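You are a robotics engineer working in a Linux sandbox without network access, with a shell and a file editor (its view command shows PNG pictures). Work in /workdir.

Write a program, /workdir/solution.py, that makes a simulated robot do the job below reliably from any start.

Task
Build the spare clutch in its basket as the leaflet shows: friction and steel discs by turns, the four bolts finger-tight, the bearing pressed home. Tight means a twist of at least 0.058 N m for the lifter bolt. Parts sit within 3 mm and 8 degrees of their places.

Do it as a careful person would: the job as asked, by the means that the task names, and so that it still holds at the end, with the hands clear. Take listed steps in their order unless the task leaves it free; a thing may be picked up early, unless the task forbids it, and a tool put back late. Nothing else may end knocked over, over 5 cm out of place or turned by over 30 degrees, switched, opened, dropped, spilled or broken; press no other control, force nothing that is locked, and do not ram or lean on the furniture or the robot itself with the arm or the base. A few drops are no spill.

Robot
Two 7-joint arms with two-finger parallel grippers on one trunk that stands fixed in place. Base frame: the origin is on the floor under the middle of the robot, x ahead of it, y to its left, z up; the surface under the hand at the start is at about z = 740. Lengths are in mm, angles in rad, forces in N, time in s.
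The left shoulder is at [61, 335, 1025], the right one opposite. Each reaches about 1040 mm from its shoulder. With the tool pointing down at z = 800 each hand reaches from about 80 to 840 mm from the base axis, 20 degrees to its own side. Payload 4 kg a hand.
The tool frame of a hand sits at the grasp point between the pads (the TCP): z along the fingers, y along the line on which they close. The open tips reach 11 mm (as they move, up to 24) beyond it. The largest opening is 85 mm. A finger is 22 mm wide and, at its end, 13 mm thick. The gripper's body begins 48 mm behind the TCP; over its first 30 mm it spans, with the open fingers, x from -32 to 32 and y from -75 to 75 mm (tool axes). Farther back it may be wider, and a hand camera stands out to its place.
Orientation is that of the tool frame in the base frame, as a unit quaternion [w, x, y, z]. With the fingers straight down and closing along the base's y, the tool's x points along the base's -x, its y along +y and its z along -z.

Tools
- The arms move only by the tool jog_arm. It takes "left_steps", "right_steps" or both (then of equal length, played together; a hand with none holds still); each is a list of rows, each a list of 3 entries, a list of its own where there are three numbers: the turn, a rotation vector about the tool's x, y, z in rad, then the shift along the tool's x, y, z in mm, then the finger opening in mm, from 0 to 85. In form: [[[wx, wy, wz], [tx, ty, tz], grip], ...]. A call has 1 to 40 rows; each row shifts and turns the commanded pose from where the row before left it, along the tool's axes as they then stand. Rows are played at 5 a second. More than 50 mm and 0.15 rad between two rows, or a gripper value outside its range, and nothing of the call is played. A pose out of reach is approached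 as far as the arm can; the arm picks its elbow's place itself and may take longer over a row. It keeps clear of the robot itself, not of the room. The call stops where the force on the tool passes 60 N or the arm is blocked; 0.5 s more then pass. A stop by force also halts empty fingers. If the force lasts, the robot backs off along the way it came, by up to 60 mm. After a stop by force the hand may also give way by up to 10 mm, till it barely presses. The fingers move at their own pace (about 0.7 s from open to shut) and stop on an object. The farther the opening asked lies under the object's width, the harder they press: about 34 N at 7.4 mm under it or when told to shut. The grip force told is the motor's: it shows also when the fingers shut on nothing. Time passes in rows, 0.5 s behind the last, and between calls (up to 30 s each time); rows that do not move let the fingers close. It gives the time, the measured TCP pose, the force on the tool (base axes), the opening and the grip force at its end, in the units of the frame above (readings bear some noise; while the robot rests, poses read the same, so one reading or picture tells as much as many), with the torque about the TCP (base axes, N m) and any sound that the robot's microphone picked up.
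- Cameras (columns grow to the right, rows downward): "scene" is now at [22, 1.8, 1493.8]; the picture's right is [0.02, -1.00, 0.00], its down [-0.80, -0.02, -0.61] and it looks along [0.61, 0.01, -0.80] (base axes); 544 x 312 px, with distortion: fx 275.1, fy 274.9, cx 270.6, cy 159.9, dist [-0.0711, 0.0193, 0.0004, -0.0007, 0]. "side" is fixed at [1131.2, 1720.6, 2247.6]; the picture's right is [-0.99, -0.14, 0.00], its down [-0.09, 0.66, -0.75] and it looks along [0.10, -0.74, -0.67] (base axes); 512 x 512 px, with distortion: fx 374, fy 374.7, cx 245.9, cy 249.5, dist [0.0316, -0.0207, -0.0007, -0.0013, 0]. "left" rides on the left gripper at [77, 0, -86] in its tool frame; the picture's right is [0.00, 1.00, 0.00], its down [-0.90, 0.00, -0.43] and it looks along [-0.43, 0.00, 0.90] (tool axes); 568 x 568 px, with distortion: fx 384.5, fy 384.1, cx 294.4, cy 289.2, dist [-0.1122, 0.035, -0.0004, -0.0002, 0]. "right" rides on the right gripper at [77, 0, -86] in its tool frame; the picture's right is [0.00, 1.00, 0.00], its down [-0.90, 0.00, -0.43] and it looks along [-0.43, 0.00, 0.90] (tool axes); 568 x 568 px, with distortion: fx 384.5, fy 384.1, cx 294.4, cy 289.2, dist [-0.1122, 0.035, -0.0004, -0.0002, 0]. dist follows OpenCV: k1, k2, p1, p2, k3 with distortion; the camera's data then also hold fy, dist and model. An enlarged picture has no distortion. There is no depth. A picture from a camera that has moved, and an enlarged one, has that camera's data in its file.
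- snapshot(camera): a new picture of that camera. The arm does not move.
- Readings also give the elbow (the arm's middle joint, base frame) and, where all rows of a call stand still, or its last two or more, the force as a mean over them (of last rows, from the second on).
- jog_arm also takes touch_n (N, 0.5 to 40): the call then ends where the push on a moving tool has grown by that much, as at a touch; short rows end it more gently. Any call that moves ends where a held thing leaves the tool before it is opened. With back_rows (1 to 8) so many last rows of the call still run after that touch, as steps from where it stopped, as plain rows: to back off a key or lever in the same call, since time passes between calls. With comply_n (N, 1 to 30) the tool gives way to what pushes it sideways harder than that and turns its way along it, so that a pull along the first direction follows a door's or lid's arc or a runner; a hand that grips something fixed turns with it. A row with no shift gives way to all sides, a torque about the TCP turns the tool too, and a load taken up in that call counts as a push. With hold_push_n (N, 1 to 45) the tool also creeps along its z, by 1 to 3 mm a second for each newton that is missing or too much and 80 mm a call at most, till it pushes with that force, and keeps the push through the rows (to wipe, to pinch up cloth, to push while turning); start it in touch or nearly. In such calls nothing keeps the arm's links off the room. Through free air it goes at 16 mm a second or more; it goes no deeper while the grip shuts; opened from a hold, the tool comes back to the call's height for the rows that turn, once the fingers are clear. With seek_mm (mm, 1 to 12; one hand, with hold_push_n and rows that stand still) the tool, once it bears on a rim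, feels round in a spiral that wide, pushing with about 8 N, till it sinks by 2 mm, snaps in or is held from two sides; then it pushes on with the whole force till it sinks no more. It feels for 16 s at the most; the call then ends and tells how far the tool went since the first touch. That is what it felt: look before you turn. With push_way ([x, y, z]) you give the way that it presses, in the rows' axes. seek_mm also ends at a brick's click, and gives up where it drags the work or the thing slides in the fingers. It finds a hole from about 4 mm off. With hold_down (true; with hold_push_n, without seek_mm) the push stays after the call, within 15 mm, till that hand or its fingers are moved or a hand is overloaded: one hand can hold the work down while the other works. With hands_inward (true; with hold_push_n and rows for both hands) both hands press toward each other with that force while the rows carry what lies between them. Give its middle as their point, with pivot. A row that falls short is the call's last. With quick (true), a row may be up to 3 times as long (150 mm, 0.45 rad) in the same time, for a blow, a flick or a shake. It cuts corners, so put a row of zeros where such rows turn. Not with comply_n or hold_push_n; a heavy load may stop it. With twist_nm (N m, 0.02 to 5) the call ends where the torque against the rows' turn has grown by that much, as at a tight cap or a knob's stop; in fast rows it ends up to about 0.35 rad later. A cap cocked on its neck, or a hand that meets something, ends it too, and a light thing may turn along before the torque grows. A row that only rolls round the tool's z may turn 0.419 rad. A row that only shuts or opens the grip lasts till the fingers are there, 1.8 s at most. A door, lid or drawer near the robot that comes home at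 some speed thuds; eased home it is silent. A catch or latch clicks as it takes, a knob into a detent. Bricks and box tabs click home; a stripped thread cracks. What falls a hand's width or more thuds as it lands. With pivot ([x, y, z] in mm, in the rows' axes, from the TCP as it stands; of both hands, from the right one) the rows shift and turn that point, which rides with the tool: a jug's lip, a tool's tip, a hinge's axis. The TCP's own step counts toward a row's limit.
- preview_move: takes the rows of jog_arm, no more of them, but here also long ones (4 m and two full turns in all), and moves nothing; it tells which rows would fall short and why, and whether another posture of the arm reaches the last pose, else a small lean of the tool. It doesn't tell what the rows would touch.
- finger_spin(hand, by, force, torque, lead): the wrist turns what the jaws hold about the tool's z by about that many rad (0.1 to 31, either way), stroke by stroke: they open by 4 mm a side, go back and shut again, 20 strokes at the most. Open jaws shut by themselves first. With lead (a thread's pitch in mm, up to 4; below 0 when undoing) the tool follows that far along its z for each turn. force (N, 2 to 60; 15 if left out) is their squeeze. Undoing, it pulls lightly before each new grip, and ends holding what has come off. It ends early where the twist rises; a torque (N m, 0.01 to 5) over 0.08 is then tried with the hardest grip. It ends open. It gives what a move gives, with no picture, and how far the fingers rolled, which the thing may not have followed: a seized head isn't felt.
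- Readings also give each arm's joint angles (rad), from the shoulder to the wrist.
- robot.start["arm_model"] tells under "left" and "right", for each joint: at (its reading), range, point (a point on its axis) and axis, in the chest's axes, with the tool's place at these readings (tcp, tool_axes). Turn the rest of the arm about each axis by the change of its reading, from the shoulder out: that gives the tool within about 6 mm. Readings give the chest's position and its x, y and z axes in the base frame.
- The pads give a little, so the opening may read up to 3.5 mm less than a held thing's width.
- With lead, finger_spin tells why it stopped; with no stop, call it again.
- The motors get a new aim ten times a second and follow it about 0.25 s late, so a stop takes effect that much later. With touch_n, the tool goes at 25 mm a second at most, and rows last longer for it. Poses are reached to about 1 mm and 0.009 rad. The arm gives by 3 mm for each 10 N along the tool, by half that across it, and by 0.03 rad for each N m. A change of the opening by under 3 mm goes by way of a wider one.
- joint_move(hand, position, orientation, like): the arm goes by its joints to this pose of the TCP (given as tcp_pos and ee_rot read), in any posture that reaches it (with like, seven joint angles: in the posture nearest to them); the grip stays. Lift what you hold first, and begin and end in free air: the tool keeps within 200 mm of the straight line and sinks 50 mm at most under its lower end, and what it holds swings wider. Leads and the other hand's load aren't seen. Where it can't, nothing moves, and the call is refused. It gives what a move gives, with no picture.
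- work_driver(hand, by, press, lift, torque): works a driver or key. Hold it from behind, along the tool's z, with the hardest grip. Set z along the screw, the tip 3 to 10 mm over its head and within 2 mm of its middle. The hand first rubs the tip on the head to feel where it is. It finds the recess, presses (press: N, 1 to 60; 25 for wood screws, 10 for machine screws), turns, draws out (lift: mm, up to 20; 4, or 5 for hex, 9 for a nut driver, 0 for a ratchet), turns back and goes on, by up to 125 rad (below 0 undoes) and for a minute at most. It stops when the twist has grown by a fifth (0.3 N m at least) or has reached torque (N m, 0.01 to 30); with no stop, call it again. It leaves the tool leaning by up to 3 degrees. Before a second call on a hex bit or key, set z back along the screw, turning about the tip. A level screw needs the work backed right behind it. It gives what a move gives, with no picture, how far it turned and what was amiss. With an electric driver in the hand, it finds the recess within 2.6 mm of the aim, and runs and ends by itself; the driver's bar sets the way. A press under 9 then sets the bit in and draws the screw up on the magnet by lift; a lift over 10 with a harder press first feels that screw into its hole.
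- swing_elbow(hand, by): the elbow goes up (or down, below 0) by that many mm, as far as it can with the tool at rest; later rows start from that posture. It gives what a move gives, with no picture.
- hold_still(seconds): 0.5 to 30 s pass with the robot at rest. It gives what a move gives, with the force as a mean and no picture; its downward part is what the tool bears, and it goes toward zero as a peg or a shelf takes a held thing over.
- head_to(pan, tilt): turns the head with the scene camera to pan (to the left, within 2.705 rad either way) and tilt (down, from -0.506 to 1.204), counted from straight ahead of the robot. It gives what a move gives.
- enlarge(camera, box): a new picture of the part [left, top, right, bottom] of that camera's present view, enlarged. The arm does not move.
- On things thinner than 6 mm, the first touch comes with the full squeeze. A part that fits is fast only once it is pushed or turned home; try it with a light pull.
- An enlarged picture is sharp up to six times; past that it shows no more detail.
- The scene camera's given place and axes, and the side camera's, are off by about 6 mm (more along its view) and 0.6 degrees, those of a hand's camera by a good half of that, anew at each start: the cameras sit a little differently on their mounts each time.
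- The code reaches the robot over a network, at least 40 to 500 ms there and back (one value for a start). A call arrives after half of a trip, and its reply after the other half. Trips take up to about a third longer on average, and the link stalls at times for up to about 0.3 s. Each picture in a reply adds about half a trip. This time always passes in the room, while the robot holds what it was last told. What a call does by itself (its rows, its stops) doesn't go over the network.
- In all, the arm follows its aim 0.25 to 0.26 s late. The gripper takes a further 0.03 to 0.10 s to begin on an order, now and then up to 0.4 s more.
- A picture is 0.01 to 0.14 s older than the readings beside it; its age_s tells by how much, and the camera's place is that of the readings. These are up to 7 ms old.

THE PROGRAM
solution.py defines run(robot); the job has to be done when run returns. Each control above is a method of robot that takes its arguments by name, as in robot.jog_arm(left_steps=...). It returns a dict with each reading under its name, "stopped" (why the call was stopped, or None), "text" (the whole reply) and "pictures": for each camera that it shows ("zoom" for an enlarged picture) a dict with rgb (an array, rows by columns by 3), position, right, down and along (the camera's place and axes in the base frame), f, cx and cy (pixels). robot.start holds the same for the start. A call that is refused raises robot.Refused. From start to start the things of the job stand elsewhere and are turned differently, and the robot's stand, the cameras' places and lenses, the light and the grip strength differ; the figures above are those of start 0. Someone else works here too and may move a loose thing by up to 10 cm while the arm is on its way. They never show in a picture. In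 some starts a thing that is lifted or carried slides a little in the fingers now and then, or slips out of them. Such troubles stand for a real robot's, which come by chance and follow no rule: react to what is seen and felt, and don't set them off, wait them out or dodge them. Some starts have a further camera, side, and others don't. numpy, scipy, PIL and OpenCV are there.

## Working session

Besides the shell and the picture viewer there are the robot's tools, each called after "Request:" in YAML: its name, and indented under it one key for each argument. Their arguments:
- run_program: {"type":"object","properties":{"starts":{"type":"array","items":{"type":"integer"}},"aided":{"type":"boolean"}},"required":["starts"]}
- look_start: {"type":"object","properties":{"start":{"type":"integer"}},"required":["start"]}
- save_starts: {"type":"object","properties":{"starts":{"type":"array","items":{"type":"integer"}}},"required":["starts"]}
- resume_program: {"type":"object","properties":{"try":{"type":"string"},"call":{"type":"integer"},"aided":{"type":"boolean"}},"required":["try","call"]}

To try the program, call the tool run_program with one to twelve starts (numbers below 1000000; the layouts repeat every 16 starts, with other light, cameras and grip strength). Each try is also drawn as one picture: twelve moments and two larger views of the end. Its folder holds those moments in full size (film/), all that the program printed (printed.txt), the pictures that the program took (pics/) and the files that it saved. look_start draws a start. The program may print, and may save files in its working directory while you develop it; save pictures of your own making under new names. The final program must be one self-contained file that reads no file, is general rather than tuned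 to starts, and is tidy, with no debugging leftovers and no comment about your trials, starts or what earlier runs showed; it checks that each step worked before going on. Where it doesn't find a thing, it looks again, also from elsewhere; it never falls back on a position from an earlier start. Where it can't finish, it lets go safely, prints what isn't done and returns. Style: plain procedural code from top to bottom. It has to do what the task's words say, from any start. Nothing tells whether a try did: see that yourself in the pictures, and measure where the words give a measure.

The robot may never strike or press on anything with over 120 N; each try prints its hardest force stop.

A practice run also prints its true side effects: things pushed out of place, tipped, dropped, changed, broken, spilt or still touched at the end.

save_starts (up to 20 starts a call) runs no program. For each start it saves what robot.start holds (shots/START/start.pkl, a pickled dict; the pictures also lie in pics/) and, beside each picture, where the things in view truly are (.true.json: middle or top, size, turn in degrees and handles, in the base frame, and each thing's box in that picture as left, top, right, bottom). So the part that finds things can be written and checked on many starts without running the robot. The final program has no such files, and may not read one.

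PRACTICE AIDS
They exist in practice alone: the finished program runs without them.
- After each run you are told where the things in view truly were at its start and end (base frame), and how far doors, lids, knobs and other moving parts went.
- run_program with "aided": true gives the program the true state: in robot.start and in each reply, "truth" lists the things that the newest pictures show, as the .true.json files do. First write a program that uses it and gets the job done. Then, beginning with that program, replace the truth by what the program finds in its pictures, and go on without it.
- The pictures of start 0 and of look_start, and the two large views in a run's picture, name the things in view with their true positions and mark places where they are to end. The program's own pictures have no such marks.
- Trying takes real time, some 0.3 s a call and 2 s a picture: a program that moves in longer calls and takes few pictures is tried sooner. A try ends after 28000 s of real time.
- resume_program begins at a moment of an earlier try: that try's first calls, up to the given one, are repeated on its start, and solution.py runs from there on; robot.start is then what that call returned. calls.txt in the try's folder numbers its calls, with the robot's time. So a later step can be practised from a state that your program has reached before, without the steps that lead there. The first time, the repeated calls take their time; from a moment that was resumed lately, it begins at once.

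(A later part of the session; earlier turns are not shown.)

```bash
cd /workdir && ls -la . src tools out | head -100 && cat tools/build.sh && cat tools/devtail.py && wc -l src/*
```

```text
.:
total 76
drwxr-xr-x 10 agent agent  4096 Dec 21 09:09 .
drwxr-xr-x 22 root  root   4096 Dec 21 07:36 ..
drwxr-xr-x  2 agent agent  4096 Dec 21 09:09 __pycache__
drwxr-xr-x  2 agent agent  4096 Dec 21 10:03 out
drwxr-xr-x  2 agent agent  4096 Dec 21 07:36 pics
drwxr-xr-x 27 agent agent  4096 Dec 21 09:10 runs
drwxr-xr-x 18 agent agent  4096 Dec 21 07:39 shots
-rw-r--r--  1 agent agent 36452 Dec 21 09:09 solution.py
drwxr-xr-x  2 agent agent  4096 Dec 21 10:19 src
drwxr-xr-x  3 agent agent  4096 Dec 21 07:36 start0
drwxr-xr-x  2 agent agent  4096 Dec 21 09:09 tools

out:
total 15812
drwxr-xr-x  2 agent agent    4096 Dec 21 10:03 .
drwxr-xr-x 10 agent agent    4096 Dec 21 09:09 ..
-rw-r--r--  1 agent agent  687767 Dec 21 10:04 a.png
-rw-r--r--  1 agent agent 3285751 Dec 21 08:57 b.png
-rw-r--r--  1 agent agent 2056592 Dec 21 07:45 c.png
-rw-r--r--  1 agent agent  368572 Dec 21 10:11 c_bolt.png
-rw-r--r--  1 agent agent 2497516 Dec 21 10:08 c_disc.png
-rw-r--r--  1 agent agent    1354 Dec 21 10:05 close.py
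-rw-r--r--  1 agent agent   44081 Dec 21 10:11 cur.py
-rw-r--r--  1 agent agent  875813 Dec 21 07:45 d.png
-rw-r--r--  1 agent agent     564 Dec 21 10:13 d0.txt
-rw-r--r--  1 agent agent     523 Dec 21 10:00 d1.txt
-rw-r--r--  1 agent agent    1900 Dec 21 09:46 det.py
-rw-r--r--  1 agent agent   91302 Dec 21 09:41 det_12.pkl
-rw-r--r--  1 agent agent  184144 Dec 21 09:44 det_6.pkl
-rw-r--r--  1 agent agent    3603 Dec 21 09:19 fd.py
-rw-r--r--  1 agent agent    1605 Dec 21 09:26 furn.py
-rw-r--r--  1 agent agent  465622 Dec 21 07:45 lz0.png
-rw-r--r--  1 agent agent  445064 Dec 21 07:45 lz1.png
-rw-r--r--  1 agent agent  444585 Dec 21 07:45 lz2.png
-rw-r--r--  1 agent agent  447929 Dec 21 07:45 lz3.png
-rw-r--r--  1 agent agent  439920 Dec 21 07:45 lz4.png
-rw-r--r--  1 agent agent 3363584 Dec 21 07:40 m.png
-rw-r--r--  1 agent agent    1141 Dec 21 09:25 ortho.py
-rw-r--r--  1 agent agent     657 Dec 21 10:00 p1.py
-rw-r--r--  1 agent agent  419178 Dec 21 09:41 prof
-rw-r--r--  1 agent agent     852 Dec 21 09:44 st.py

src:
total 88
drwxr-xr-x  2 agent agent  4096 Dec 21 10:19 .
drwxr-xr-x 10 agent agent  4096 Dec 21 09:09 ..
-rw-r--r--  1 agent agent  2004 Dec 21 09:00 10_head.py
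-rw-r--r--  1 agent agent  4865 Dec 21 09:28 20_shapes.py
-rw-r--r--  1 agent agent  6601 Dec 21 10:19 25_parts.py
-rw-r--r--  1 agent agent  9205 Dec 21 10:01 30_vision.py
-rw-r--r--  1 agent agent 12418 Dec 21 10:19 40_arm.py
-rw-r--r--  1 agent agent  6001 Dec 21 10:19 50_look.py
-rw-r--r--  1 agent agent  7437 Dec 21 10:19 55_find.py
-rw-r--r--  1 agent agent  8042 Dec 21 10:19 60_grasp.py
-rw-r--r--  1 agent agent  7607 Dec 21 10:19 70_job.py

tools:
total 60
drwxr-xr-x  2 agent agent 4096 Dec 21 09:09 .
drwxr-xr-x 10 agent agent 4096 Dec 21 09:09 ..
-rw-r--r--  1 agent agent 6417 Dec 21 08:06 base.py
-rwxr-xr-x  1 agent agent   94 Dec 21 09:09 build.sh
-rw-r--r--  1 agent agent 1600 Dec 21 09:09 collect.py
-rw-r--r--  1 agent agent 4520 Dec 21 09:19 dbg.py
-rw-r--r--  1 agent agent 1972 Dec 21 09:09 devtail.py
-rw-r--r--  1 agent agent  803 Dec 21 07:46 geo.py
-rw-r--r--  1 agent agent  354 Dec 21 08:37 hdr.py
-rw-r--r--  1 agent agent  503 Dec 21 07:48 kin.py
-rw-r--r--  1 agent agent 1499 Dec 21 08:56 layouts.py
-rw-r--r--  1 agent agent  968 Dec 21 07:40 mont.py
-rw-r--r--  1 agent agent  578 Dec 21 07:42 tile.py
#!/bin/sh
cd /workdir; cat src/[1-8]*.py "$@" > solution.py; python -m py_compile solution.py

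# ================= development only
import pickle as _pk, time as _tm, traceback as _tb
np.set_printoptions(precision=2,suppress=True,linewidth=200)
_LOG=open('log.txt','w'); _N=[0,0]; TRUTH={}
def log(*a): print(*a,file=_LOG,flush=True)
def ps(P): return '(%.1f %.1f %.1f h%.1f l%.1f)'%(*P[:3,3],heading(P) if P[2,2]>0 else heading(P@DOWN),min(lean(P),180-lean(P)))
_call=call
def call(control,**a):
    _N[0]+=1
    try: r=_call(control,**a)
    except Exception as e:
        log(_N[0],control,'EXC',e); raise
    h=a.get('hand') or a.get('camera') or ('left' if 'left_steps' in a else 'right')
    if h in HANDS and control!='enlarge':
        e=''
        if control=='joint_move': e=' e%s'%(np.array(r[h+'_tcp_pos'])-a['position']).round(1)+(' DQ%.2f'%np.abs(angles_of(h)-a['like']).max() if np.abs(angles_of(h)-a['like']).max()>0.1 else '')
        log('  %d %.0f %s %s %s w%.1f/%.0f F%s%s %s %s %s'%(_N[0],r['time_s'],{'jog_arm':'jog','joint_move':'jm'}.get(control,control),h[0],ps(tool_pose(h)),r[h+'_grip_width'],r[h+'_grasp_force'],np.array(r[h+'_force']).round(0).astype(int),e,(r['stopped'] or '')[:110].split(';')[0],r.get('heard') or '',('rolled %s/%s'%(r.get('fingers rolled'),r.get('strokes'))) if control=='finger_spin' else ''))
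    T=r.get('truth')
    if T: TRUTH['last']=T['things'] if isinstance(T,dict) else T
    if 'pictures' in r and r['pictures']: TRUTH['pic']=r['pictures']
    return r
_picture_of=picture_of
def picture_of(hand,point,radius):
    v=_picture_of(hand,point,radius); _N[1]+=1; v['n']=_N[1]
    p=dict(TRUTH['pic']['zoom']); rgb=p.pop('rgb'); cv2.imwrite('v%03d.png'%_N[1],rgb[:,:,::-1])
    _pk.dump(dict(pic=p,hand=hand,tool=v['tool'],opening=v['opening'],point=point,radius=radius,truth=TRUTH.get('last'),mount=dict(state['mount']),bench=state['bench'],tag=TRUTH.get('tag'),held=state['held'].get(hand,(0,None))[1]),open('v%03d.pkl'%_N[1],'wb'))
    log('  %d pic v%03d %s'%(_N[0],_N[1],TRUTH.get('tag') or '')); return v
   80 src/10_head.py
   91 src/20_shapes.py
   97 src/25_parts.py
  157 src/30_vision.py
  249 src/40_arm.py
  118 src/50_look.py
  153 src/55_find.py
  171 src/60_grasp.py
  164 src/70_job.py
 1280 total
```

```bash
cd /workdir && cat src/10_head.py src/20_shapes.py src/25_parts.py
```

```text
"""Builds the spare clutch in its basket, in the order that the leaflet shows.

Lengths are in mm and poses are 4 x 4 matrices.  A part's own frame has its
origin in the middle of its underside and z along its axis; the bench frame is
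the basket's, with its origin on the table top.
"""
import cv2
import numpy as np
from scipy.optimize import least_squares
from scipy.spatial.transform import Rotation

HANDS = ('left', 'right')
state = {}


class Trouble(Exception):
    """A step did not work out."""


# ---------------------------------------------------------------- poses

def shift(x=0.0, y=0.0, z=0.0):
    pose = np.eye(4)
    pose[:3, 3] = x, y, z
    return pose


def screw(move):
    """The pose for a shift followed by a rotation vector, six numbers in all."""
    pose = shift(*move[:3])
    pose[:3, :3] = cv2.Rodrigues(np.array(move[3:6], float))[0]
    return pose


def turn(axis, degrees):
    return screw(np.radians(degrees) * np.eye(6)[3 + 'xyz'.index(axis)])


def inverse(pose):
    return np.linalg.inv(pose)


def moved(pose, points):
    return np.asarray(points, float) @ pose[:3, :3].T + pose[:3, 3]


def placed(pose, position):
    """The pose with its origin put at the position."""
    return shift(*(position - pose[:3, 3])) @ pose


def about(pose, move):
    """The pose shifted and turned along the base axes, about its own origin."""
    return placed(screw(move) @ pose, pose[:3, 3] + move[:3])


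def rotation_vector(pose):
    return Rotation.from_matrix(pose[..., :3, :3]).as_rotvec()


def lean(pose):
    """Degrees between the pose's z and the vertical."""
    return np.degrees(np.arccos(np.clip(pose[2, 2], -1, 1)))


def heading(pose):
    return np.degrees(np.arctan2(pose[1, 0] - pose[0, 1], pose[0, 0] + pose[1, 1]))


def wrapped(degrees, period):
    return (degrees + period / 2) % period - period / 2


def apart(a, b):
    """Level distance between the origins of two poses."""
    return np.hypot(*(a[:2, 3] - b[:2, 3]))


DOWN = turn('y', 180)


# ---------------------------------------------------------------- shapes

CELL = 0.2


def circle(radius, x=0.0, y=0.0, corners=72, first=0.0):
    angles = np.radians(first + np.arange(corners) * 360 / corners)
    return np.c_[x + radius * np.cos(angles), y + radius * np.sin(angles)]


def repeated(outline, times):
    """The closed outline that this piece makes when it is repeated round the axis."""
    piece = np.c_[outline, np.zeros(len(outline))]
    return np.vstack([moved(turn('z', 360 * k / times), piece)[:, :2] for k in range(times)])


def toothed(inner, outer, width, teeth):
    """A circle with square teeth (or slots, where outer is the smaller radius)."""
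    root = np.arcsin(width / 2 / inner)
    angles = np.linspace(root, 2 * np.pi / teeth - root, 7)
    tip = np.sqrt(outer ** 2 - width ** 2 / 4)
    return repeated(np.vstack([[[tip, -width / 2], [tip, width / 2]],
                               inner * np.c_[np.cos(angles), np.sin(angles)]]), teeth)


def cells(shape, points):
    index = np.rint((points[..., :2] + shape['radius'] + 2) / CELL).astype(int)
    index = np.clip(index, 0, len(shape['top']) - 1)
    return index[..., 1], index[..., 0]


def shape_of(*layers, dull=()):
    """Height maps and edges of a part, given as (outline, bottom, top) painted one over another.

    The layers whose numbers are in dull hide what is behind them but show no edges to rely on.
    """
    radius = max(np.hypot(*outline.T).max() for outline, _, _ in layers)
    size = int((2 * radius + 4) / CELL) + 1
    shape = dict(radius=radius, height=max(top for _, _, top in layers), walls=[],
                 bottom=np.full((size, size), 999, np.float32), top=np.full((size, size), -999, np.float32))
    for outline, bottom, top in layers:
        corners = [np.rint((outline + radius + 2) / CELL * 16).astype(np.int32)]
        cv2.fillPoly(shape['bottom'], corners, bottom if top > bottom else 999, shift=4)
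        cv2.fillPoly(shape['top'], corners, top if top > bottom else -999, shift=4)
    shape['spacing'] = np.clip(radius / 25, 0.5, 2.0)
    rims = []
    for outline in [layer[0] for number, layer in enumerate(layers) if number not in dull]:
        sides = np.roll(outline, -1, 0) - outline
        run = np.r_[0, np.cumsum(np.hypot(*sides.T))]
        at = np.arange(0.5, int(run[-1] / shape['spacing'])) * run[-1] / int(run[-1] / shape['spacing'])
        side = np.searchsorted(run, at) - 1
        along = sides[side] / np.hypot(*sides[side].T)[:, None]
        points = outline[side] + along * (at - run[side])[:, None]
        outward = 0.35 * np.c_[along[:, 1], -along[:, 0]]
        for face, sign in (('top', 1), ('bottom', -1)):
            inside, outside = (sign * shape[face][cells(shape, points + way * outward)] for way in (-1, 1))
            proud, sunk = np.maximum(inside, outside), np.minimum(inside, outside)
            for level, shows in ((proud, proud - sunk > 0.05), (sunk, (proud - sunk > 2.5) & (sunk > -999))):
                rims.append(np.c_[points, sign * level, along, 0 * level][shows])
        inside, outside = cells(shape, points - outward), cells(shape, points + outward)
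        low, high = np.median(shape['bottom'][inside]), np.median(shape['top'][inside])
        around_low, around_high = np.median(shape['bottom'][outside]), np.median(shape['top'][outside])
        for start, end in {(max(low, around_high), high), (low, min(high, around_low))}:
            if end - start > 4:
                shape['walls'].append((outline, np.arange(start + 1, end - 0.5, shape['spacing'])))
    shape['rims'] = np.vstack(rims)
    shape['top'] = cv2.erode(shape['top'], np.ones((3, 3)))
    shape['bottom'] = cv2.dilate(shape['bottom'], np.ones((3, 3)))
    return shape


def edges_seen(shape, eye):
    """Points and directions of the edges that show from the eye, all in the part's frame."""
    edges = [shape['rims']]
    for outline, levels in shape['walls']:
        side, sight = np.roll(outline, -1, 0) - outline, eye[:2] - outline
        facing = side[:, 0] * sight[:, 1] > side[:, 1] * sight[:, 0]
        for x, y in outline[facing != np.roll(facing, 1)]:
            edges.append([[x, y, z, 0, 0, 1] for z in levels])
    edges = np.vstack(edges)
    sight = eye - edges[:, :3]
    sight /= np.linalg.norm(sight, axis=1, keepdims=True)
    depth = np.where(sight[:, 2] > 0, shape['height'] - edges[:, 2], edges[:, 2])
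    length = np.clip(depth / (np.abs(sight[:, 2]) + 1e-6), 1, 2 * shape['radius'] + shape['height'])
    probes = edges[:, None, :3] + sight[:, None] * np.linspace(0.7, length, 22).T[..., None]
    cell = cells(shape, probes)
    covered = (probes[..., 2] < shape['top'][cell] - 0.1) & (probes[..., 2] > shape['bottom'][cell] + 0.1)
    edges = edges[~covered.any(1) & (np.abs((sight * edges[:, 3:]).sum(1)) < 0.97)]
    return edges[:, :3], edges[:, 3:]



# ---------------------------------------------------------------- the parts

def ring(radii, levels, corners=36):
    return np.vstack([np.c_[circle(radius, corners=corners), np.full(corners, level)]
                      for radius in radii for level in levels])


def resting(middle, period, step, *ways):
    """Poses of a part at rest, for ways given as (height of its middle, lean, degrees between headings)."""
    return [shift(z=height) @ turn('z', toward) @ turn('y', slope) @ turn('z', yaw) @ shift(z=-middle)
            for height, slope, between in ways for toward in range(0, 360, between) for yaw in range(0, period, step)]


def tip_reach(opening):
    """How far the fingertips stand out beyond the TCP."""
    return np.sqrt(57 ** 2 - (opening / 2 - 6) ** 2) - 33


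def grips(width, opening, release, tips, tilts, slides=(0,), rises=(0,), climb=0, cost=0):
    """Ways to hold a part: the fingertips' middle at one of the poses in tips, the hand tilted about the line
    on which it closes, slid along the pads or raised a little.  With tilt, the fingertips climb up the part.
    """
    return [dict(width=width, opening=opening, release=release, cost=cost + 0.25 * abs(tilt) + 0.8 * abs(slide) + 2 * higher,
                 tool=tip @ shift(z=higher + climb * np.tan(np.radians(abs(tilt)))) @ DOWN @ turn('y', tilt)
                 @ shift(slide, 0, -tip_reach(width)))
            for tip in tips for tilt in sorted({*tilts, *(-np.array(tilts))}, key=abs) for slide in slides for higher in rises]


def at_posts(radius, bottom, top):
    return [(circle(radius, x, y, 24), bottom, top) for x, y in POSTS]


POSTS = circle(27, corners=4, first=45)
TILTS, SLIDES = (0, 12, 24, 36, 48), (0, -3.5, 3.5, -7, 7)
RED, ORANGE, SEAL, GOLD, BLUE = (1, -0.27), (1, -0.02), (1, -0.17), (1, 0.34), (-1, 0.0)
LEAFLET = shift(243) @ turn('y', 29)
BASE = np.array([[70, -75], [70, 75], [-70, 75], [-70, -75]])
LOBE = np.vstack([[[21, 0]], circle(9.45, *POSTS[0], corners=24, first=-22.5)[:10]])
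POST_LAYERS = at_posts(5.5, 0, 40) + at_posts(3, 0, 25)
CENTRE_LAYERS = [(circle(52), 11, 13.7), (circle(39.1), 0, 4), (circle(13.2), 0, 24), (circle(8.6), 0, 0)]
ON_RACK = (13, 0, 360), (1, 0, 360), (8, 9, 45)

# Each part has: its shape; a tint and the points that show it; the poses in which it may lie; the tubes
# (x, y, inner, outer, bottom, top) that fill it; its grips, which repeat every `period` degrees; the height of
# its seat; the height at which it enters; and how far above its seat it may be let go.
BASKET = dict(
    tint=RED, paint=np.array([[x, y, 6] for x in range(-66, 67, 6) for y in range(-72, 73, 6) if np.hypot(x, y) > 72]),
    shape=shape_of((BASE, 0, 6), (circle(66), 0, 30), (circle(60), 0, 60), (circle(52), 0, 38),
                   (circle(8.25), 0, 57.5), (circle(6.7), 0, 59.5),
                   *[(circle(5.7, x, y, 6, 30), 0, 10.7) for x in (-59, 59) for y in (-64, 64)], dull=(1, 2, 3)),
    tubes=[(0, 0, 0, 67, 0, 38), (0, 0, 54, 60, 0, 60), (0, 0, 0, 8.3, 0, 60)])
PLATE = dict(
    name='four-post plate', shape=shape_of((circle(52), 0, 5), (circle(8.6), 0, 0), *POST_LAYERS),
    tint=None, glimpse=0.3, paint=ring([48], [5]), lies=resting(20, 90, 6, (20, 0, 360)),
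    tubes=[(0, 0, 0, 52, 0, 5)] + [(x, y, 0, 5.5, 0, 40) for x, y in POSTS],
    period=90, grips=grips(65, 78, 72, [shift(z=22) @ turn('z', 45)], TILTS[:3]), entry=60, drop=0, lean=2.5)
FRICTION = dict(
    name='friction disc', shape=shape_of((toothed(53, 58, 11, 8), 0, 3), (circle(43.1), 0, 0)),
    tint=ORANGE, glimpse=0.8, paint=ring([46, 50], [3]), lies=resting(1.5, 45, 9, *ON_RACK), tubes=[(0, 0, 43, 58, 0, 3)],
    period=45, grips=grips(15, 27, 23, [shift(0, side * 49.8, -1) for side in (-1, 1)], (0, 6, 12), rises=(0, 1.3)),
    entry=60, drop=22, lean=2.5)
STEEL = dict(
    name='steel disc', shape=shape_of((circle(52.9), 0, 1.6), (circle(42), 0, 0)),
    tint=None, glimpse=0.3, paint=ring([48], [1.6]), lies=resting(0.8, 15, 15, *ON_RACK), tubes=[(0, 0, 42, 53, 0, 1.6)],
    period=15, grips=grips(11, 23, 19, [shift(0, side * 46.8, -1.4) for side in (-1, 1)], (0, 6, 12), rises=(0, 1.4)),
    entry=60, drop=20, lean=2.5)
CENTRE = dict(
    name='clutch centre', shape=shape_of(*CENTRE_LAYERS, *at_posts(6.25, 0, 0)),
    tint=None, glimpse=0.3, paint=ring([46], [14]), lies=resting(12, 90, 6, (12, 0, 360)),
    tubes=[(0, 0, 0, 52, 0, 4), (0, 0, 39, 52, 0, 14), (0, 0, 0, 13.2, 0, 24)],
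    period=90, grips=grips(26.5, 42, 34, [shift(z=12)], TILTS[:3], SLIDES), entry=78, drop=3, lean=2.5)
CORE = dict(shape=shape_of(*CENTRE_LAYERS, *at_posts(5.5, 0, 34), *at_posts(3, 0, 19)), tubes=[])
SPRING = dict(
    name='spring', shape=shape_of((circle(8.85, corners=36), 0, 32), (circle(6.4, corners=36), 0, 0)),
    tint=BLUE, glimpse=0.8, paint=ring([7.5], [4, 12, 20, 28], 12), lies=resting(16, 15, 15, (16, 0, 360), (9, 90, 15)),
    tubes=[(0, 0, 0, 9, 0, 32)],
    period=15, grips=grips(17.5, 32, 24, [shift(z=22)], TILTS, SLIDES, (0, 3)), entry=78, drop=14, lean=7)
LIFTER = dict(
    name='lifter plate', shape=shape_of((repeated(LOBE, 4), 5, 9), (circle(14.9), 0, 3), (circle(10), 0, 0), *at_posts(3.45, 0, 0)),
    tint=GOLD, glimpse=0.8, paint=np.vstack([ring([18], [9], 16), ring([33], [9], 8)[1::2]]), lies=resting(4.5, 90, 6, (4.5, 0, 360)),
    tubes=[(0, 0, 0, 18, 0, 9)] + [(k * x, k * y, 0, radius, 5, 9) for x, y in POSTS for k, radius in ((1, 9.5), (0.6, 13))],
    period=90, grips=grips(51.3, 66, 60, [shift(z=3)], (0, 6, 12))
    + grips(72, 84, 80, [shift(z=4) @ turn('z', 45)], TILTS[:4], SLIDES, climb=1.5, cost=6), entry=80, drop=1, lean=3.5)
BOLT = dict(
    name='bolt', shape=shape_of((circle(6.4, corners=36), 11.6, 13.1), (circle(5.65, corners=6), 11.6, 21.3),
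                                (circle(2.95, corners=24), 0, 21.3)),
    tint='dark', glimpse=0.6, paint=ring([3.5], [13, 16, 19], 8),
    lies=resting(13, 60, 15, (13, 0, 360), (19, 0, 360)) + resting(13, 60, 30, (12, 25, 45), (6.4, 97, 15)),
    tubes=[(0, 0, 0, 6.4, 0, 13.1), (0, 0, 0, 5.7, 0, 21.3)],
    period=60, grips=grips(10, 24, 18, [shift(z=13.8)], TILTS, SLIDES, (0, 2.5), climb=3.5), entry=83, drop=3, lean=12)
BEARING = dict(
    name='bearing', shape=shape_of((circle(13.8), 0, 8), (circle(11.5), 0, 7.7), (circle(8.2), 0, 8), (circle(6), 0, 0)),
    tint=SEAL, glimpse=0.8, paint=ring([9.8], [8], 24), lies=resting(4, 15, 15, (4, 0, 360)), tubes=[(0, 0, 0, 14, 0, 8)],
    period=15, grips=grips(27, 42, 34, [shift(z=2.5)], TILTS[:4], SLIDES, climb=2), entry=84, drop=1, lean=25)
PARTS = CENTRE, PLATE, FRICTION, STEEL, LIFTER, SPRING, BEARING, BOLT
```

```bash
cd /workdir && cat src/30_vision.py src/40_arm.py
```

```text
# ---------------------------------------------------------------- pictures

def view_of(picture, hand=None):
    """A picture without distortion, with its camera's pose as the robot tells it."""
    rgb = picture['rgb']
    lens = np.array([[picture['f'], 0, picture['cx']], [0, picture.get('fy', picture['f']), picture['cy']], [0, 0, 1]])
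    if 'dist' in picture:
        rgb = cv2.undistort(rgb, lens, np.array(picture['dist']))
    camera = shift(*picture['position'])
    camera[:3, :3] = Rotation.from_matrix(np.c_[picture['right'], picture['down'], picture['along']]).as_matrix()
    image = cv2.GaussianBlur(rgb.astype(np.float32), (0, 0), 0.9) + 25
    return dict(image=image, lens=lens, told=camera, hand=hand, clear=np.ones(rgb.shape[:2], np.float32))


def camera_of(view):
    return view['told'] @ state['mount'].get(view['hand'], np.eye(4))


def pixels(view, points):
    """Where points of the camera's frame lie in the picture."""
    spots = points @ view['lens'].T
    return spots[..., :2] / np.maximum(spots[..., 2:], 1)


def sample(image, spots):
    spots = np.atleast_3d(spots).astype(np.float32)
    return cv2.remap(image, spots[..., 0], spots[..., 1], cv2.INTER_LINEAR, borderMode=cv2.BORDER_CONSTANT)


def outline_in(view, shape, in_camera):
    """The part's edges that this view shows: points, pixels, unit normals and pixels per mm."""
    points, along = edges_seen(shape, inverse(in_camera)[:3, 3])
    spots = pixels(view, moved(in_camera, points))
    along = pixels(view, moved(in_camera, points + 0.1 * along)) - spots
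    normals = np.c_[-along[:, 1], along[:, 0]] / (np.hypot(*along.T)[:, None] + 1e-9)
    shown = sample(view['clear'], spots[None])[0] > 0.99
    return points[shown], spots[shown], normals[shown], view['lens'][0, 0] / max(in_camera[2, 3], 50)


def nearest_edges(view, spots, normals, reach):
    """Pixels from each spot to the likeliest edge along its normal, and how distinct that edge is."""
    steps = np.linspace(-1.5 * reach, 1.5 * reach, 2 * int(max(6, 1.5 * reach)) + 1)
    line = spots[:, None] + normals[:, None] * steps[:, None]
    across, sideways = normals[:, None], np.c_[normals[:, 1], -normals[:, 0]][:, None]
    slope = sum(sample(view['image'], line + k * sideways + across) - sample(view['image'], line + k * sideways - across)
                for k in (-2, 0, 2)) / 3
    drift = sample(view['image'], line + sideways) - sample(view['image'], line - sideways)
    gain = (sample(view['clear'], line) > 0.99) / (sample(view['image'], line).mean((1, 2))[:, None] + 1)
    strength = gain * np.linalg.norm(slope, axis=2)
    clean = np.maximum(strength - gain * np.linalg.norm(drift, axis=2), 0)
    before, middle, after = strength[:, :-2], strength[:, 1:-1], strength[:, 2:]
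    merit = np.sqrt(clean[:, 1:-1]) * np.exp(-0.7 * (steps[1:-1] / reach) ** 2) * ((middle > before) & (middle >= after))
    rows, best = np.arange(len(spots)), merit.argmax(1)
    before, middle, after = before[rows, best], middle[rows, best], after[rows, best]
    miss = steps[best + 1] + (steps[1] - steps[0]) * 0.5 * (after - before) / np.maximum(2 * middle - before - after, 1e-6)
    clean = clean[rows, best + 1] * (merit[rows, best] > 0)
    return miss, clean ** 2 / (clean ** 2 + 0.04 ** 2)


def fit_edges(shape, views, in_camera, spread, reaches, start=0):
    """Adjusts the unknowns of in_camera(unknowns, view) until the part's edges lie on those of the views.

    Returns them and, for each view, the share of the edges that it bears out.
    """
    unknowns, count = start / spread, len(spread)
    for reach in reaches:
        rows = []
        for view in views:
            points, spots, normals, scale = outline_in(view, shape, in_camera(unknowns * spread, view))
            if len(points) < 12:
                return unknowns * spread, np.zeros(len(views))
            miss, weight = nearest_edges(view, spots, normals, max(reach * scale, 2.0))
            slopes = [((pixels(view, moved(in_camera((unknowns + nudge) * spread, view), points)) - spots) * normals).sum(1)
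                      for nudge in 1e-3 * np.eye(count)]
            rows.append(np.c_[np.transpose(slopes) * 1e3 / scale, miss / scale, weight,
                              np.full(len(miss), max(reach / 2.5, 0.8 / scale))])
        slopes, (miss, weight, tolerance) = np.vstack(rows)[:, :count], np.vstack(rows)[:, count:].T
        step = np.zeros(count)
        for widen in (2, 1, 1, 1):
            trust = weight / (1 + ((miss - slopes @ step) / (widen * tolerance)) ** 2) ** 2 / (8 * tolerance ** 2)
            step = np.linalg.solve(slopes.T * trust @ slopes + np.eye(count), slopes.T * trust @ miss - unknowns)
        unknowns += step
    support = [np.mean(row[:, -2] * np.exp(-0.25 * ((row[:, -3] - row[:, :count] @ step) / row[:, -1]) ** 2)) for row in rows]
    return unknowns * spread, np.array(support)


def tinted(image, tint, pitch):
    """How much each pixel looks like the tint: a hue, given as (warm or cold, greenness), or a small 'dark' spot."""
    warmth = image[..., 0] - image[..., 2]
    if tint == 'dark':
        light, half = image.max(2), int(14 / pitch)
        ends = np.rint(circle(half, half, half, 12)).astype(int).tolist()
        lines = [cv2.line(np.zeros((2 * half + 1,) * 2, np.uint8), a, b, 1) for a, b in zip(ends, ends[6:])]
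        shade = np.min([cv2.morphologyEx(light, cv2.MORPH_BLACKHAT, line, borderType=cv2.BORDER_REPLICATE) for line in lines], 0)
        return np.clip((shade - 0.05) / 0.25, 0, 1) * np.exp(-(warmth / 0.4) ** 4)
    greenness = image[..., 1] - (image[..., 0] + image[..., 2]) / 2
    return np.clip((tint[0] * warmth - 0.2) / 0.2, 0, 1) * np.exp(-((greenness - tint[0] * tint[1] * warmth) / 0.09) ** 2)


def plan_of(view, corner, size, pitch, tint):
    """The view laid on a level square from this corner: two layers of edge directions and one of the tint."""
    to_camera = inverse(camera_of(view))
    lay = view['lens'] @ np.c_[to_camera[:3, :2] * pitch, moved(to_camera, corner)]
    shrink = pitch * view['lens'][0, 0] / max((lay @ [size / 2, size / 2, 1])[2], 50)
    image = cv2.GaussianBlur(view['image'], (0, 0), 0.45 * shrink) if shrink > 1.5 else view['image']
    image, clear = (cv2.warpPerspective(layer, lay, (size, size), flags=cv2.INTER_LINEAR | cv2.WARP_INVERSE_MAP)
                    for layer in (np.log(image), view['clear']))
    clear = (cv2.erode(clear, np.ones((3, 3))) > 0.99).astype(np.float32)
    gx, gy = cv2.Scharr(image, -1, 1, 0) / 16, cv2.Scharr(image, -1, 0, 1) / 16
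    energy = (gx * gx + gy * gy).sum(2) + 0.15 ** 2
    colour = tinted(image, tint, pitch) if tint else 0 * clear
    layers = np.dstack([(gx * gx - gy * gy).sum(2) / energy, 2 * (gx * gy).sum(2) / energy, colour])
    return cv2.GaussianBlur(layers * clear[..., None], (0, 0), 0.7)


def on_level(view, points, centre):
    """Where the camera sees the points on the level plane through the centre, counted from there."""
    eye = camera_of(view)[:3, 3]
    return (eye + (points - eye) * (centre[2] - eye[2]) / (points[:, 2:] - eye[2]) - centre)[:, :2]


def sweep(part, views, poses, reach, pitch):
    """Slides the part level from each of the poses, by up to reach, over the views.

    Returns a square of scores for each pose, and the shift that belongs to each of its rows and columns.
    """
    shape = part['shape']
    centre = np.mean([moved(pose, [0, 0, 0.6 * shape['height']]) for pose in poses], 0)
    steps, margin = int(reach / pitch), int((shape['radius'] + 0.8 * shape['height'] + 6) / pitch)
    scores = np.zeros((len(poses), 2 * steps + 1, 2 * steps + 1), np.float32)
    for view in views:
        plan = plan_of(view, centre - pitch * (steps + margin) * np.array([1, 1, 0]), 2 * (steps + margin) + 1,
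                       pitch, part['tint'])
        for score, pose in zip(scores, poses):
            points, along = edges_seen(shape, (inverse(pose) @ camera_of(view))[:3, 3])
            spots, ahead, paint = (on_level(view, moved(pose, marks), centre) / pitch + margin
                                   for marks in (points, points + 0.1 * along, part['paint']))
            way = 2 * np.arctan2(*(ahead - spots).T[::-1])
            marks = [(spots, -np.cos(way)), (spots, -np.sin(way)), (paint, 1.0)]
            stencil = np.zeros((2 * margin + 1, 2 * margin + 1, 3), np.float32)
            for layer, (spots, weight) in enumerate(marks):
                column, row = np.clip(np.rint(spots).astype(int), 0, 2 * margin).T
                np.add.at(stencil, (row, column, layer), weight / len(spots))
            score += cv2.matchTemplate(plan, stencil, cv2.TM_CCORR) / len(views)
    return scores, (np.arange(2 * steps + 1) - steps) * pitch


def best_matches(part, views, poses, reach, pitch):
    """Each of the poses slid to where it matches best, with its score, the best first."""
    scores, offsets = sweep(part, views, poses, reach, pitch)
    matches = []
    for score, pose in zip(scores, poses):
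        row, column = np.unravel_index(score.argmax(), score.shape)
        matches.append((score.max(), shift(offsets[column], offsets[row]) @ pose))
    return sorted(matches, key=lambda match: -match[0])


# ---------------------------------------------------------------- the arms

def call(control, **arguments):
    reply = getattr(state['robot'], control)(**arguments)
    state['now'].update(reply)
    return reply


def tool_pose(hand):
    pose = shift(*state['now'][hand + '_tcp_pos'] + state['bias'][hand])
    pose[:3, :3] = Rotation.from_quat(np.roll(state['now'][hand + '_ee_rot'], -1)).as_matrix()
    return pose


def opening_of(hand):
    return float(np.clip(state['now'][hand + '_grip_width'], 0, 85))


def angles_of(hand):
    return np.array(state['now'][hand + '_joint angles'])


def arm_at(hand, angles):
    """Tool poses, joint places and joint axes for rows of joint angles."""
    model = state['model'][hand]
    pose = np.tile(state['chest'], (len(angles), 1, 1))
    places, axes = [], []
    for axis, point, at, angle in zip(model['axis'], model['point'], model['at'], angles.T):
        axis = np.array(axis) / np.linalg.norm(axis)
        places.append(pose[:, :3, :3] @ point + pose[:, :3, 3])
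        axes.append(pose[:, :3, :3] @ axis)
        joint = np.tile(np.eye(4), (len(angles), 1, 1))
        joint[:, :3, :3] = Rotation.from_rotvec(np.outer(angle - at, axis)).as_matrix()
        joint[:, :3, 3] = point - joint[:, :3, :3] @ point
        pose = pose @ joint
    tool = shift(*model['tcp'])
    tool[:3, :3] = Rotation.from_matrix(np.transpose(model['tool_axes'])).as_matrix()
    return pose @ tool, np.stack(places, 1), np.stack(axes, 1)


def postures(hand, goals):
    """Joint angles, elbow straight up, for each tool pose, and whether they reach it with some room to spare."""
    goals = np.reshape(goals, (-1, 4, 4))
    _, places, axes = arm_at(hand, np.zeros((1, 7)))
    outward = goals[:, :3, 3] - 310 * goals[:, :3, 2] - places[0, 0]
    angles = np.tile([0, 0.7, 0, 1.3, 0, 1.1, 0], (len(goals), 1))
    angles[:, 0] = np.sign(axes[0, 0, 2]) * np.arctan2(outward[:, 1], outward[:, 0])
    tools, _, axes = arm_at(hand, angles)
    offset = np.linalg.inv(tools) @ goals
    angles[:, 6] = np.sign(axes[0, 6] @ tools[0, :3, 2]) * np.arctan2(offset[:, 1, 0] - offset[:, 0, 1],
                                                                     offset[:, 0, 0] + offset[:, 1, 1])
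    for _ in range(18):
        tools, places, axes = arm_at(hand, angles)
        error = np.c_[goals[:, :3, 3] - tools[:, :3, 3], 300 * rotation_vector(goals @ np.linalg.inv(tools))]
        slopes = np.dstack([np.cross(axes, tools[:, None, :3, 3] - places), 300 * axes])
        slopes[:, 2] = 0
        step = np.linalg.solve(slopes @ slopes.transpose(0, 2, 1) + 100 * np.eye(7), slopes @ error[..., None])[..., 0]
        angles += step / np.maximum(1, np.abs(step).max(1, keepdims=True) / 0.4)
    angles = np.radians(wrapped(np.degrees(angles), 360))
    limits = np.array(state['model'][hand]['range']) + [0.1, -0.1]
    limits[3, 0] = 0.45
    return angles, (np.linalg.norm(error, axis=1) < 1) & ((angles > limits[:, 0]) & (angles < limits[:, 1])).all(1)


def hand_balls(opening):
    """Balls (x, y, z, radius in the tool frame) that fill the hand; the big ones include a margin."""
    half, tip = opening / 2, tip_reach(opening)
    balls = [(x, side * (half + y), tip - z, 2) for side in (-1, 1) for x in (-9, -3, 3, 9) for y in (2, 6.5, 11)
             for z in (2, 12, 24)]
    balls += [(0, side * y, z, radius) for side in (-1, 1)
              for y, z, radius in ((half + 12, tip - 48, 20), (48, -52, 26), (45, -82, 28))]
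    balls += [(85, 0, -95, 30), (-45, 0, -100, 28), (-45, 0, -122, 28), (0, 0, -85, 42)]
    return np.array(balls + [(0, 0, z, 54) for z in (-135, -190, -250, -310)])


def block(pose, x, y, top):
    """An obstacle: a box over these ranges of the pose's x and y, from its z = 0 up to top."""
    return inverse(pose @ shift(np.mean(x), np.mean(y))), np.array([np.ptp(x), np.ptp(y)]) / 2, 0, 0, top


def tube(pose, inner, outer, top):
    """An obstacle: a tube round the pose's z."""
    return inverse(pose), np.zeros(2), inner, outer, top


def clearances(tools, balls, obstacles):
    """For each tool pose, the gap between the balls that ride with it and each obstacle."""
    centres = balls[:, :3] @ tools[:, :3, :3].transpose(0, 2, 1) + tools[:, None, :3, 3]
    gaps = []
    for into, half, inner, outer, top in obstacles:
        points = moved(into, centres)
        beyond = np.abs(points[..., :2]) - half
        flat = np.linalg.norm(np.maximum(beyond, 0), axis=2) + np.minimum(beyond.max(2), 0)
        across = np.maximum(flat - outer, inner - flat if inner else -np.inf)
        along = np.maximum(points[..., 2] - top, -points[..., 2])
        gap = np.hypot(np.maximum(across, 0), np.maximum(along, 0)) + np.minimum(np.maximum(across, along), 0)
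        gaps.append((gap - balls[:, 3]).min(1))
    return np.transpose(gaps)


def surroundings():
    """The wall beside the bench, the partition behind it and the leaflet that leans there."""
    bench = state['bench']
    return [block(bench, (-900, 900), (-900, -585), 1500), block(bench, (450, 900), (-900, 900), 700),
            block(bench @ LEAFLET, (0, 150), (-215, 215), 305)]


def obstacles(but=None):
    """All that a hand must not touch: the surroundings, the bench with its racks and bolt block, and the parts."""
    bench = state['bench']
    fixed = [block(lifted(bench, -100), (-900, 900), (-900, 900), 100), block(bench, (-70, 70), (-75, 75), 11),
             block(bench, (-77, 77), (-402, -368), 16.5)]
    for x, y, half in ((-20, 250, 130), (150, 175, 204)):
        for side in (-1, 1):
            fixed += [block(bench @ shift(x + side * 31, y), (-4, 4), (-half, half), 12),
                      block(bench @ shift(x, y + side * (half - 4)), (-35, 35), (-4, 4), 12)]
    return surroundings() + fixed + [tube(thing['pose'] @ shift(x, y, bottom), inner, outer, top - bottom)
                                     for thing in state['things'] + state['built'] if thing is not but
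                                     for x, y, inner, outer, bottom, top in thing['part']['tubes']]


def airspace():
    """What a hand keeps out of on its way: the surroundings, the layer of loose parts and the clutch."""
    bench = state['bench']
    top = max(thing['pose'][2, 3] + thing['part']['shape']['height'] for thing in state['built']) - bench[2, 3]
    return surroundings() + [block(lifted(bench, -100), (-900, 900), (-900, 900), 142),
                             tube(bench, 0, 66, 60), tube(bench, 0, 38, top)]


def jog(hand, goal=None, opening=None, pace=30, **guards):
    """Moves the tool on a straight line, or works the fingers.  Returns why it was stopped, if it was."""
    start = state['aim'][hand]
    goal = start if goal is None else goal
    state['grip'][hand] = state['grip'][hand] if opening is None else float(np.clip(opening, 0, 85))
    way, turning = goal[:3, 3] - start[:3, 3], rotation_vector(inverse(start) @ goal)
    count = int(np.clip(np.ceil(max(np.linalg.norm(way) / pace, np.linalg.norm(turning) / 0.06)), 1, 40))
    rows = [[(turning / count).tolist(), (way / count @ (start @ screw([0, 0, 0, *turning * k / count]))[:3, :3]).tolist(),
             state['grip'][hand]] for k in range(count)]
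    stopped = call('jog_arm', **{hand + '_steps': rows}, **guards)['stopped']
    astray = np.linalg.norm(tool_pose(hand)[:3, 3] - goal[:3, 3]) > 5
    state['aim'][hand] = tool_pose(hand) if stopped or astray else goal
    return stopped


def swing(hand, goal, angles):
    """Moves the tool to the goal by the joints, which end near these angles.  Tells whether the arm knew a way."""
    quaternion = np.roll(Rotation.from_matrix(goal[:3, :3]).as_quat(), 1)
    try:
        stopped = call('joint_move', hand=hand, position=(goal[:3, 3] - state['bias'][hand]).tolist(),
                       orientation=quaternion.tolist(), like=angles.tolist())['stopped']
    except state['robot'].Refused:
        return False
    state['aim'][hand] = tool_pose(hand) if stopped else goal
    if stopped:
        raise Trouble(f'the {hand} arm was stopped on its way: {stopped}')
    return True


def settle(hand, goal, within=0.4):
    """Brings the tool, free of any contact, to a goal near by as closely as asked."""
    for attempt in range(7):
        error = tool_pose(hand)[:3, 3] - goal[:3, 3]
        twist = np.linalg.norm(rotation_vector(inverse(goal) @ tool_pose(hand)))
        if np.linalg.norm(error * [1, 1, 0.5]) + 15 * twist < within + 0.1 * attempt:
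            return
        if not swing(hand, goal, angles_of(hand)):
            jog(hand, goal, pace=4, touch_n=8)


def lifted(pose, height):
    return shift(z=height) @ pose


def rise(hand, height):
    stopped = jog(hand, lifted(state['aim'][hand], height), pace=12)
    if stopped:
        raise Trouble(f'the {hand} hand was stopped as it rose: {stopped}')


def load_balls(hand):
    """The hand's balls, with a ring of them round the foot of what it holds."""
    balls = hand_balls(opening_of(hand))
    if hand in state['held']:
        shape = state['held'][hand]['part']['shape']
        rim = moved(state['held'][hand]['in hand'], ring([shape['radius']], [0, shape['height']], 12))
        balls = np.vstack([balls, np.c_[rim, np.full(len(rim), 3)]])
    return balls


def route_gap(hand, stops, balls):
    """The least gap to the airspace's bounds on the way through these postures."""
    path = np.vstack([np.linspace(start, end, 16) for start, end in zip(stops, stops[1:])])
    tools, places, _ = arm_at(hand, path)
    elbows = np.array([shift(*place) for place in places[:, 3]])
    return min(clearances(tools, balls, airspace()).min(), clearances(elbows, np.array([[0, 0, 0, 60]]), airspace()).min())


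def above_all(pose, balls):
    """The pose raised, if need be, until the balls clear the loose parts and the clutch."""
    tools = np.array([lifted(pose, height) for height in range(0, 160, 4)])
    return tools[np.argmax(clearances(tools, balls, airspace()[3:]).min(1) > 10)]


def travel(hand, goal):
    """Takes the tool up out of the parts, and across by a clear route to the goal, or to just above it."""
    if state['active'] != hand:
        park(state['active'])
        state['active'] = hand
    balls = load_balls(hand)
    start, end = above_all(state['aim'][hand], balls), above_all(goal, balls)
    if not np.allclose(start, state['aim'][hand]):
        rise(hand, start[2, 3] - state['aim'][hand][2, 3])
    middle = (start[:3, 3] + end[:3, 3]) / 2
    routes = [[]] + [[lifted(end, height)] for height in (20, 45)] + [[lifted(start, height)] for height in (30, 60)]
    routes += [[placed(pose, middle + away)] for away in ([0, 0, 40], [-60, 40, 60], [-120, 90, 110]) for pose in (start, end)]
    routes += [[shift(-60, 60, 70) @ start, shift(-60, 60, 70) @ end]]
    angles, reached = postures(hand, [end] + [pose for route in routes for pose in route])
    if not reached[0]:
        raise Trouble(f'the {hand} arm does not reach')
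    wanted = min(5, clearances(np.array([start, end]), balls, airspace()).min() - 2)
    first = 1
    for route in routes:
        stops = [*angles[first:first + len(route)], angles[0]]
        if reached[first:first + len(route)].all() and route_gap(hand, [angles_of(hand)] + stops, balls) > wanted:
            if all(swing(hand, pose, posture) for pose, posture in zip(route + [end], stops)):
                break
        first += len(route)
    else:
        raise Trouble(f'no clear way for the {hand} arm')


def park(hand):
    """Takes the hand back beside its own shoulder, well above the bench."""
    side = 1 if hand == 'left' else -1
    state['active'] = hand
    spots = [shift(330, 20 + side * 350, state['bench'][2, 3] + 230) @ turn('z', yaw) @ DOWN for yaw in range(0, 360, 30)]
    travel(hand, spots[np.argmin(efforts(hand, spots, load_balls(hand), airspace()))])


def efforts(hand, goals, balls, around):
    """What each tool pose costs in joint travel, stretch and nearness to what is around; inf where it cannot be had."""
    gaps = clearances(np.array(goals), balls, around)
    free, costs = gaps.min(1) > -1.2, np.full(len(goals), np.inf)
    if free.any():
        angles, reached = postures(hand, np.array(goals)[free])
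        cost = 3 * np.abs(angles - angles_of(hand)).max(1) + 20 * np.maximum(0.7 - angles[:, 3], 0)
        costs[free] = np.where(reached, cost + (np.maximum(4 - gaps[free], 0) ** 2).sum(1), np.inf)
    return costs
```

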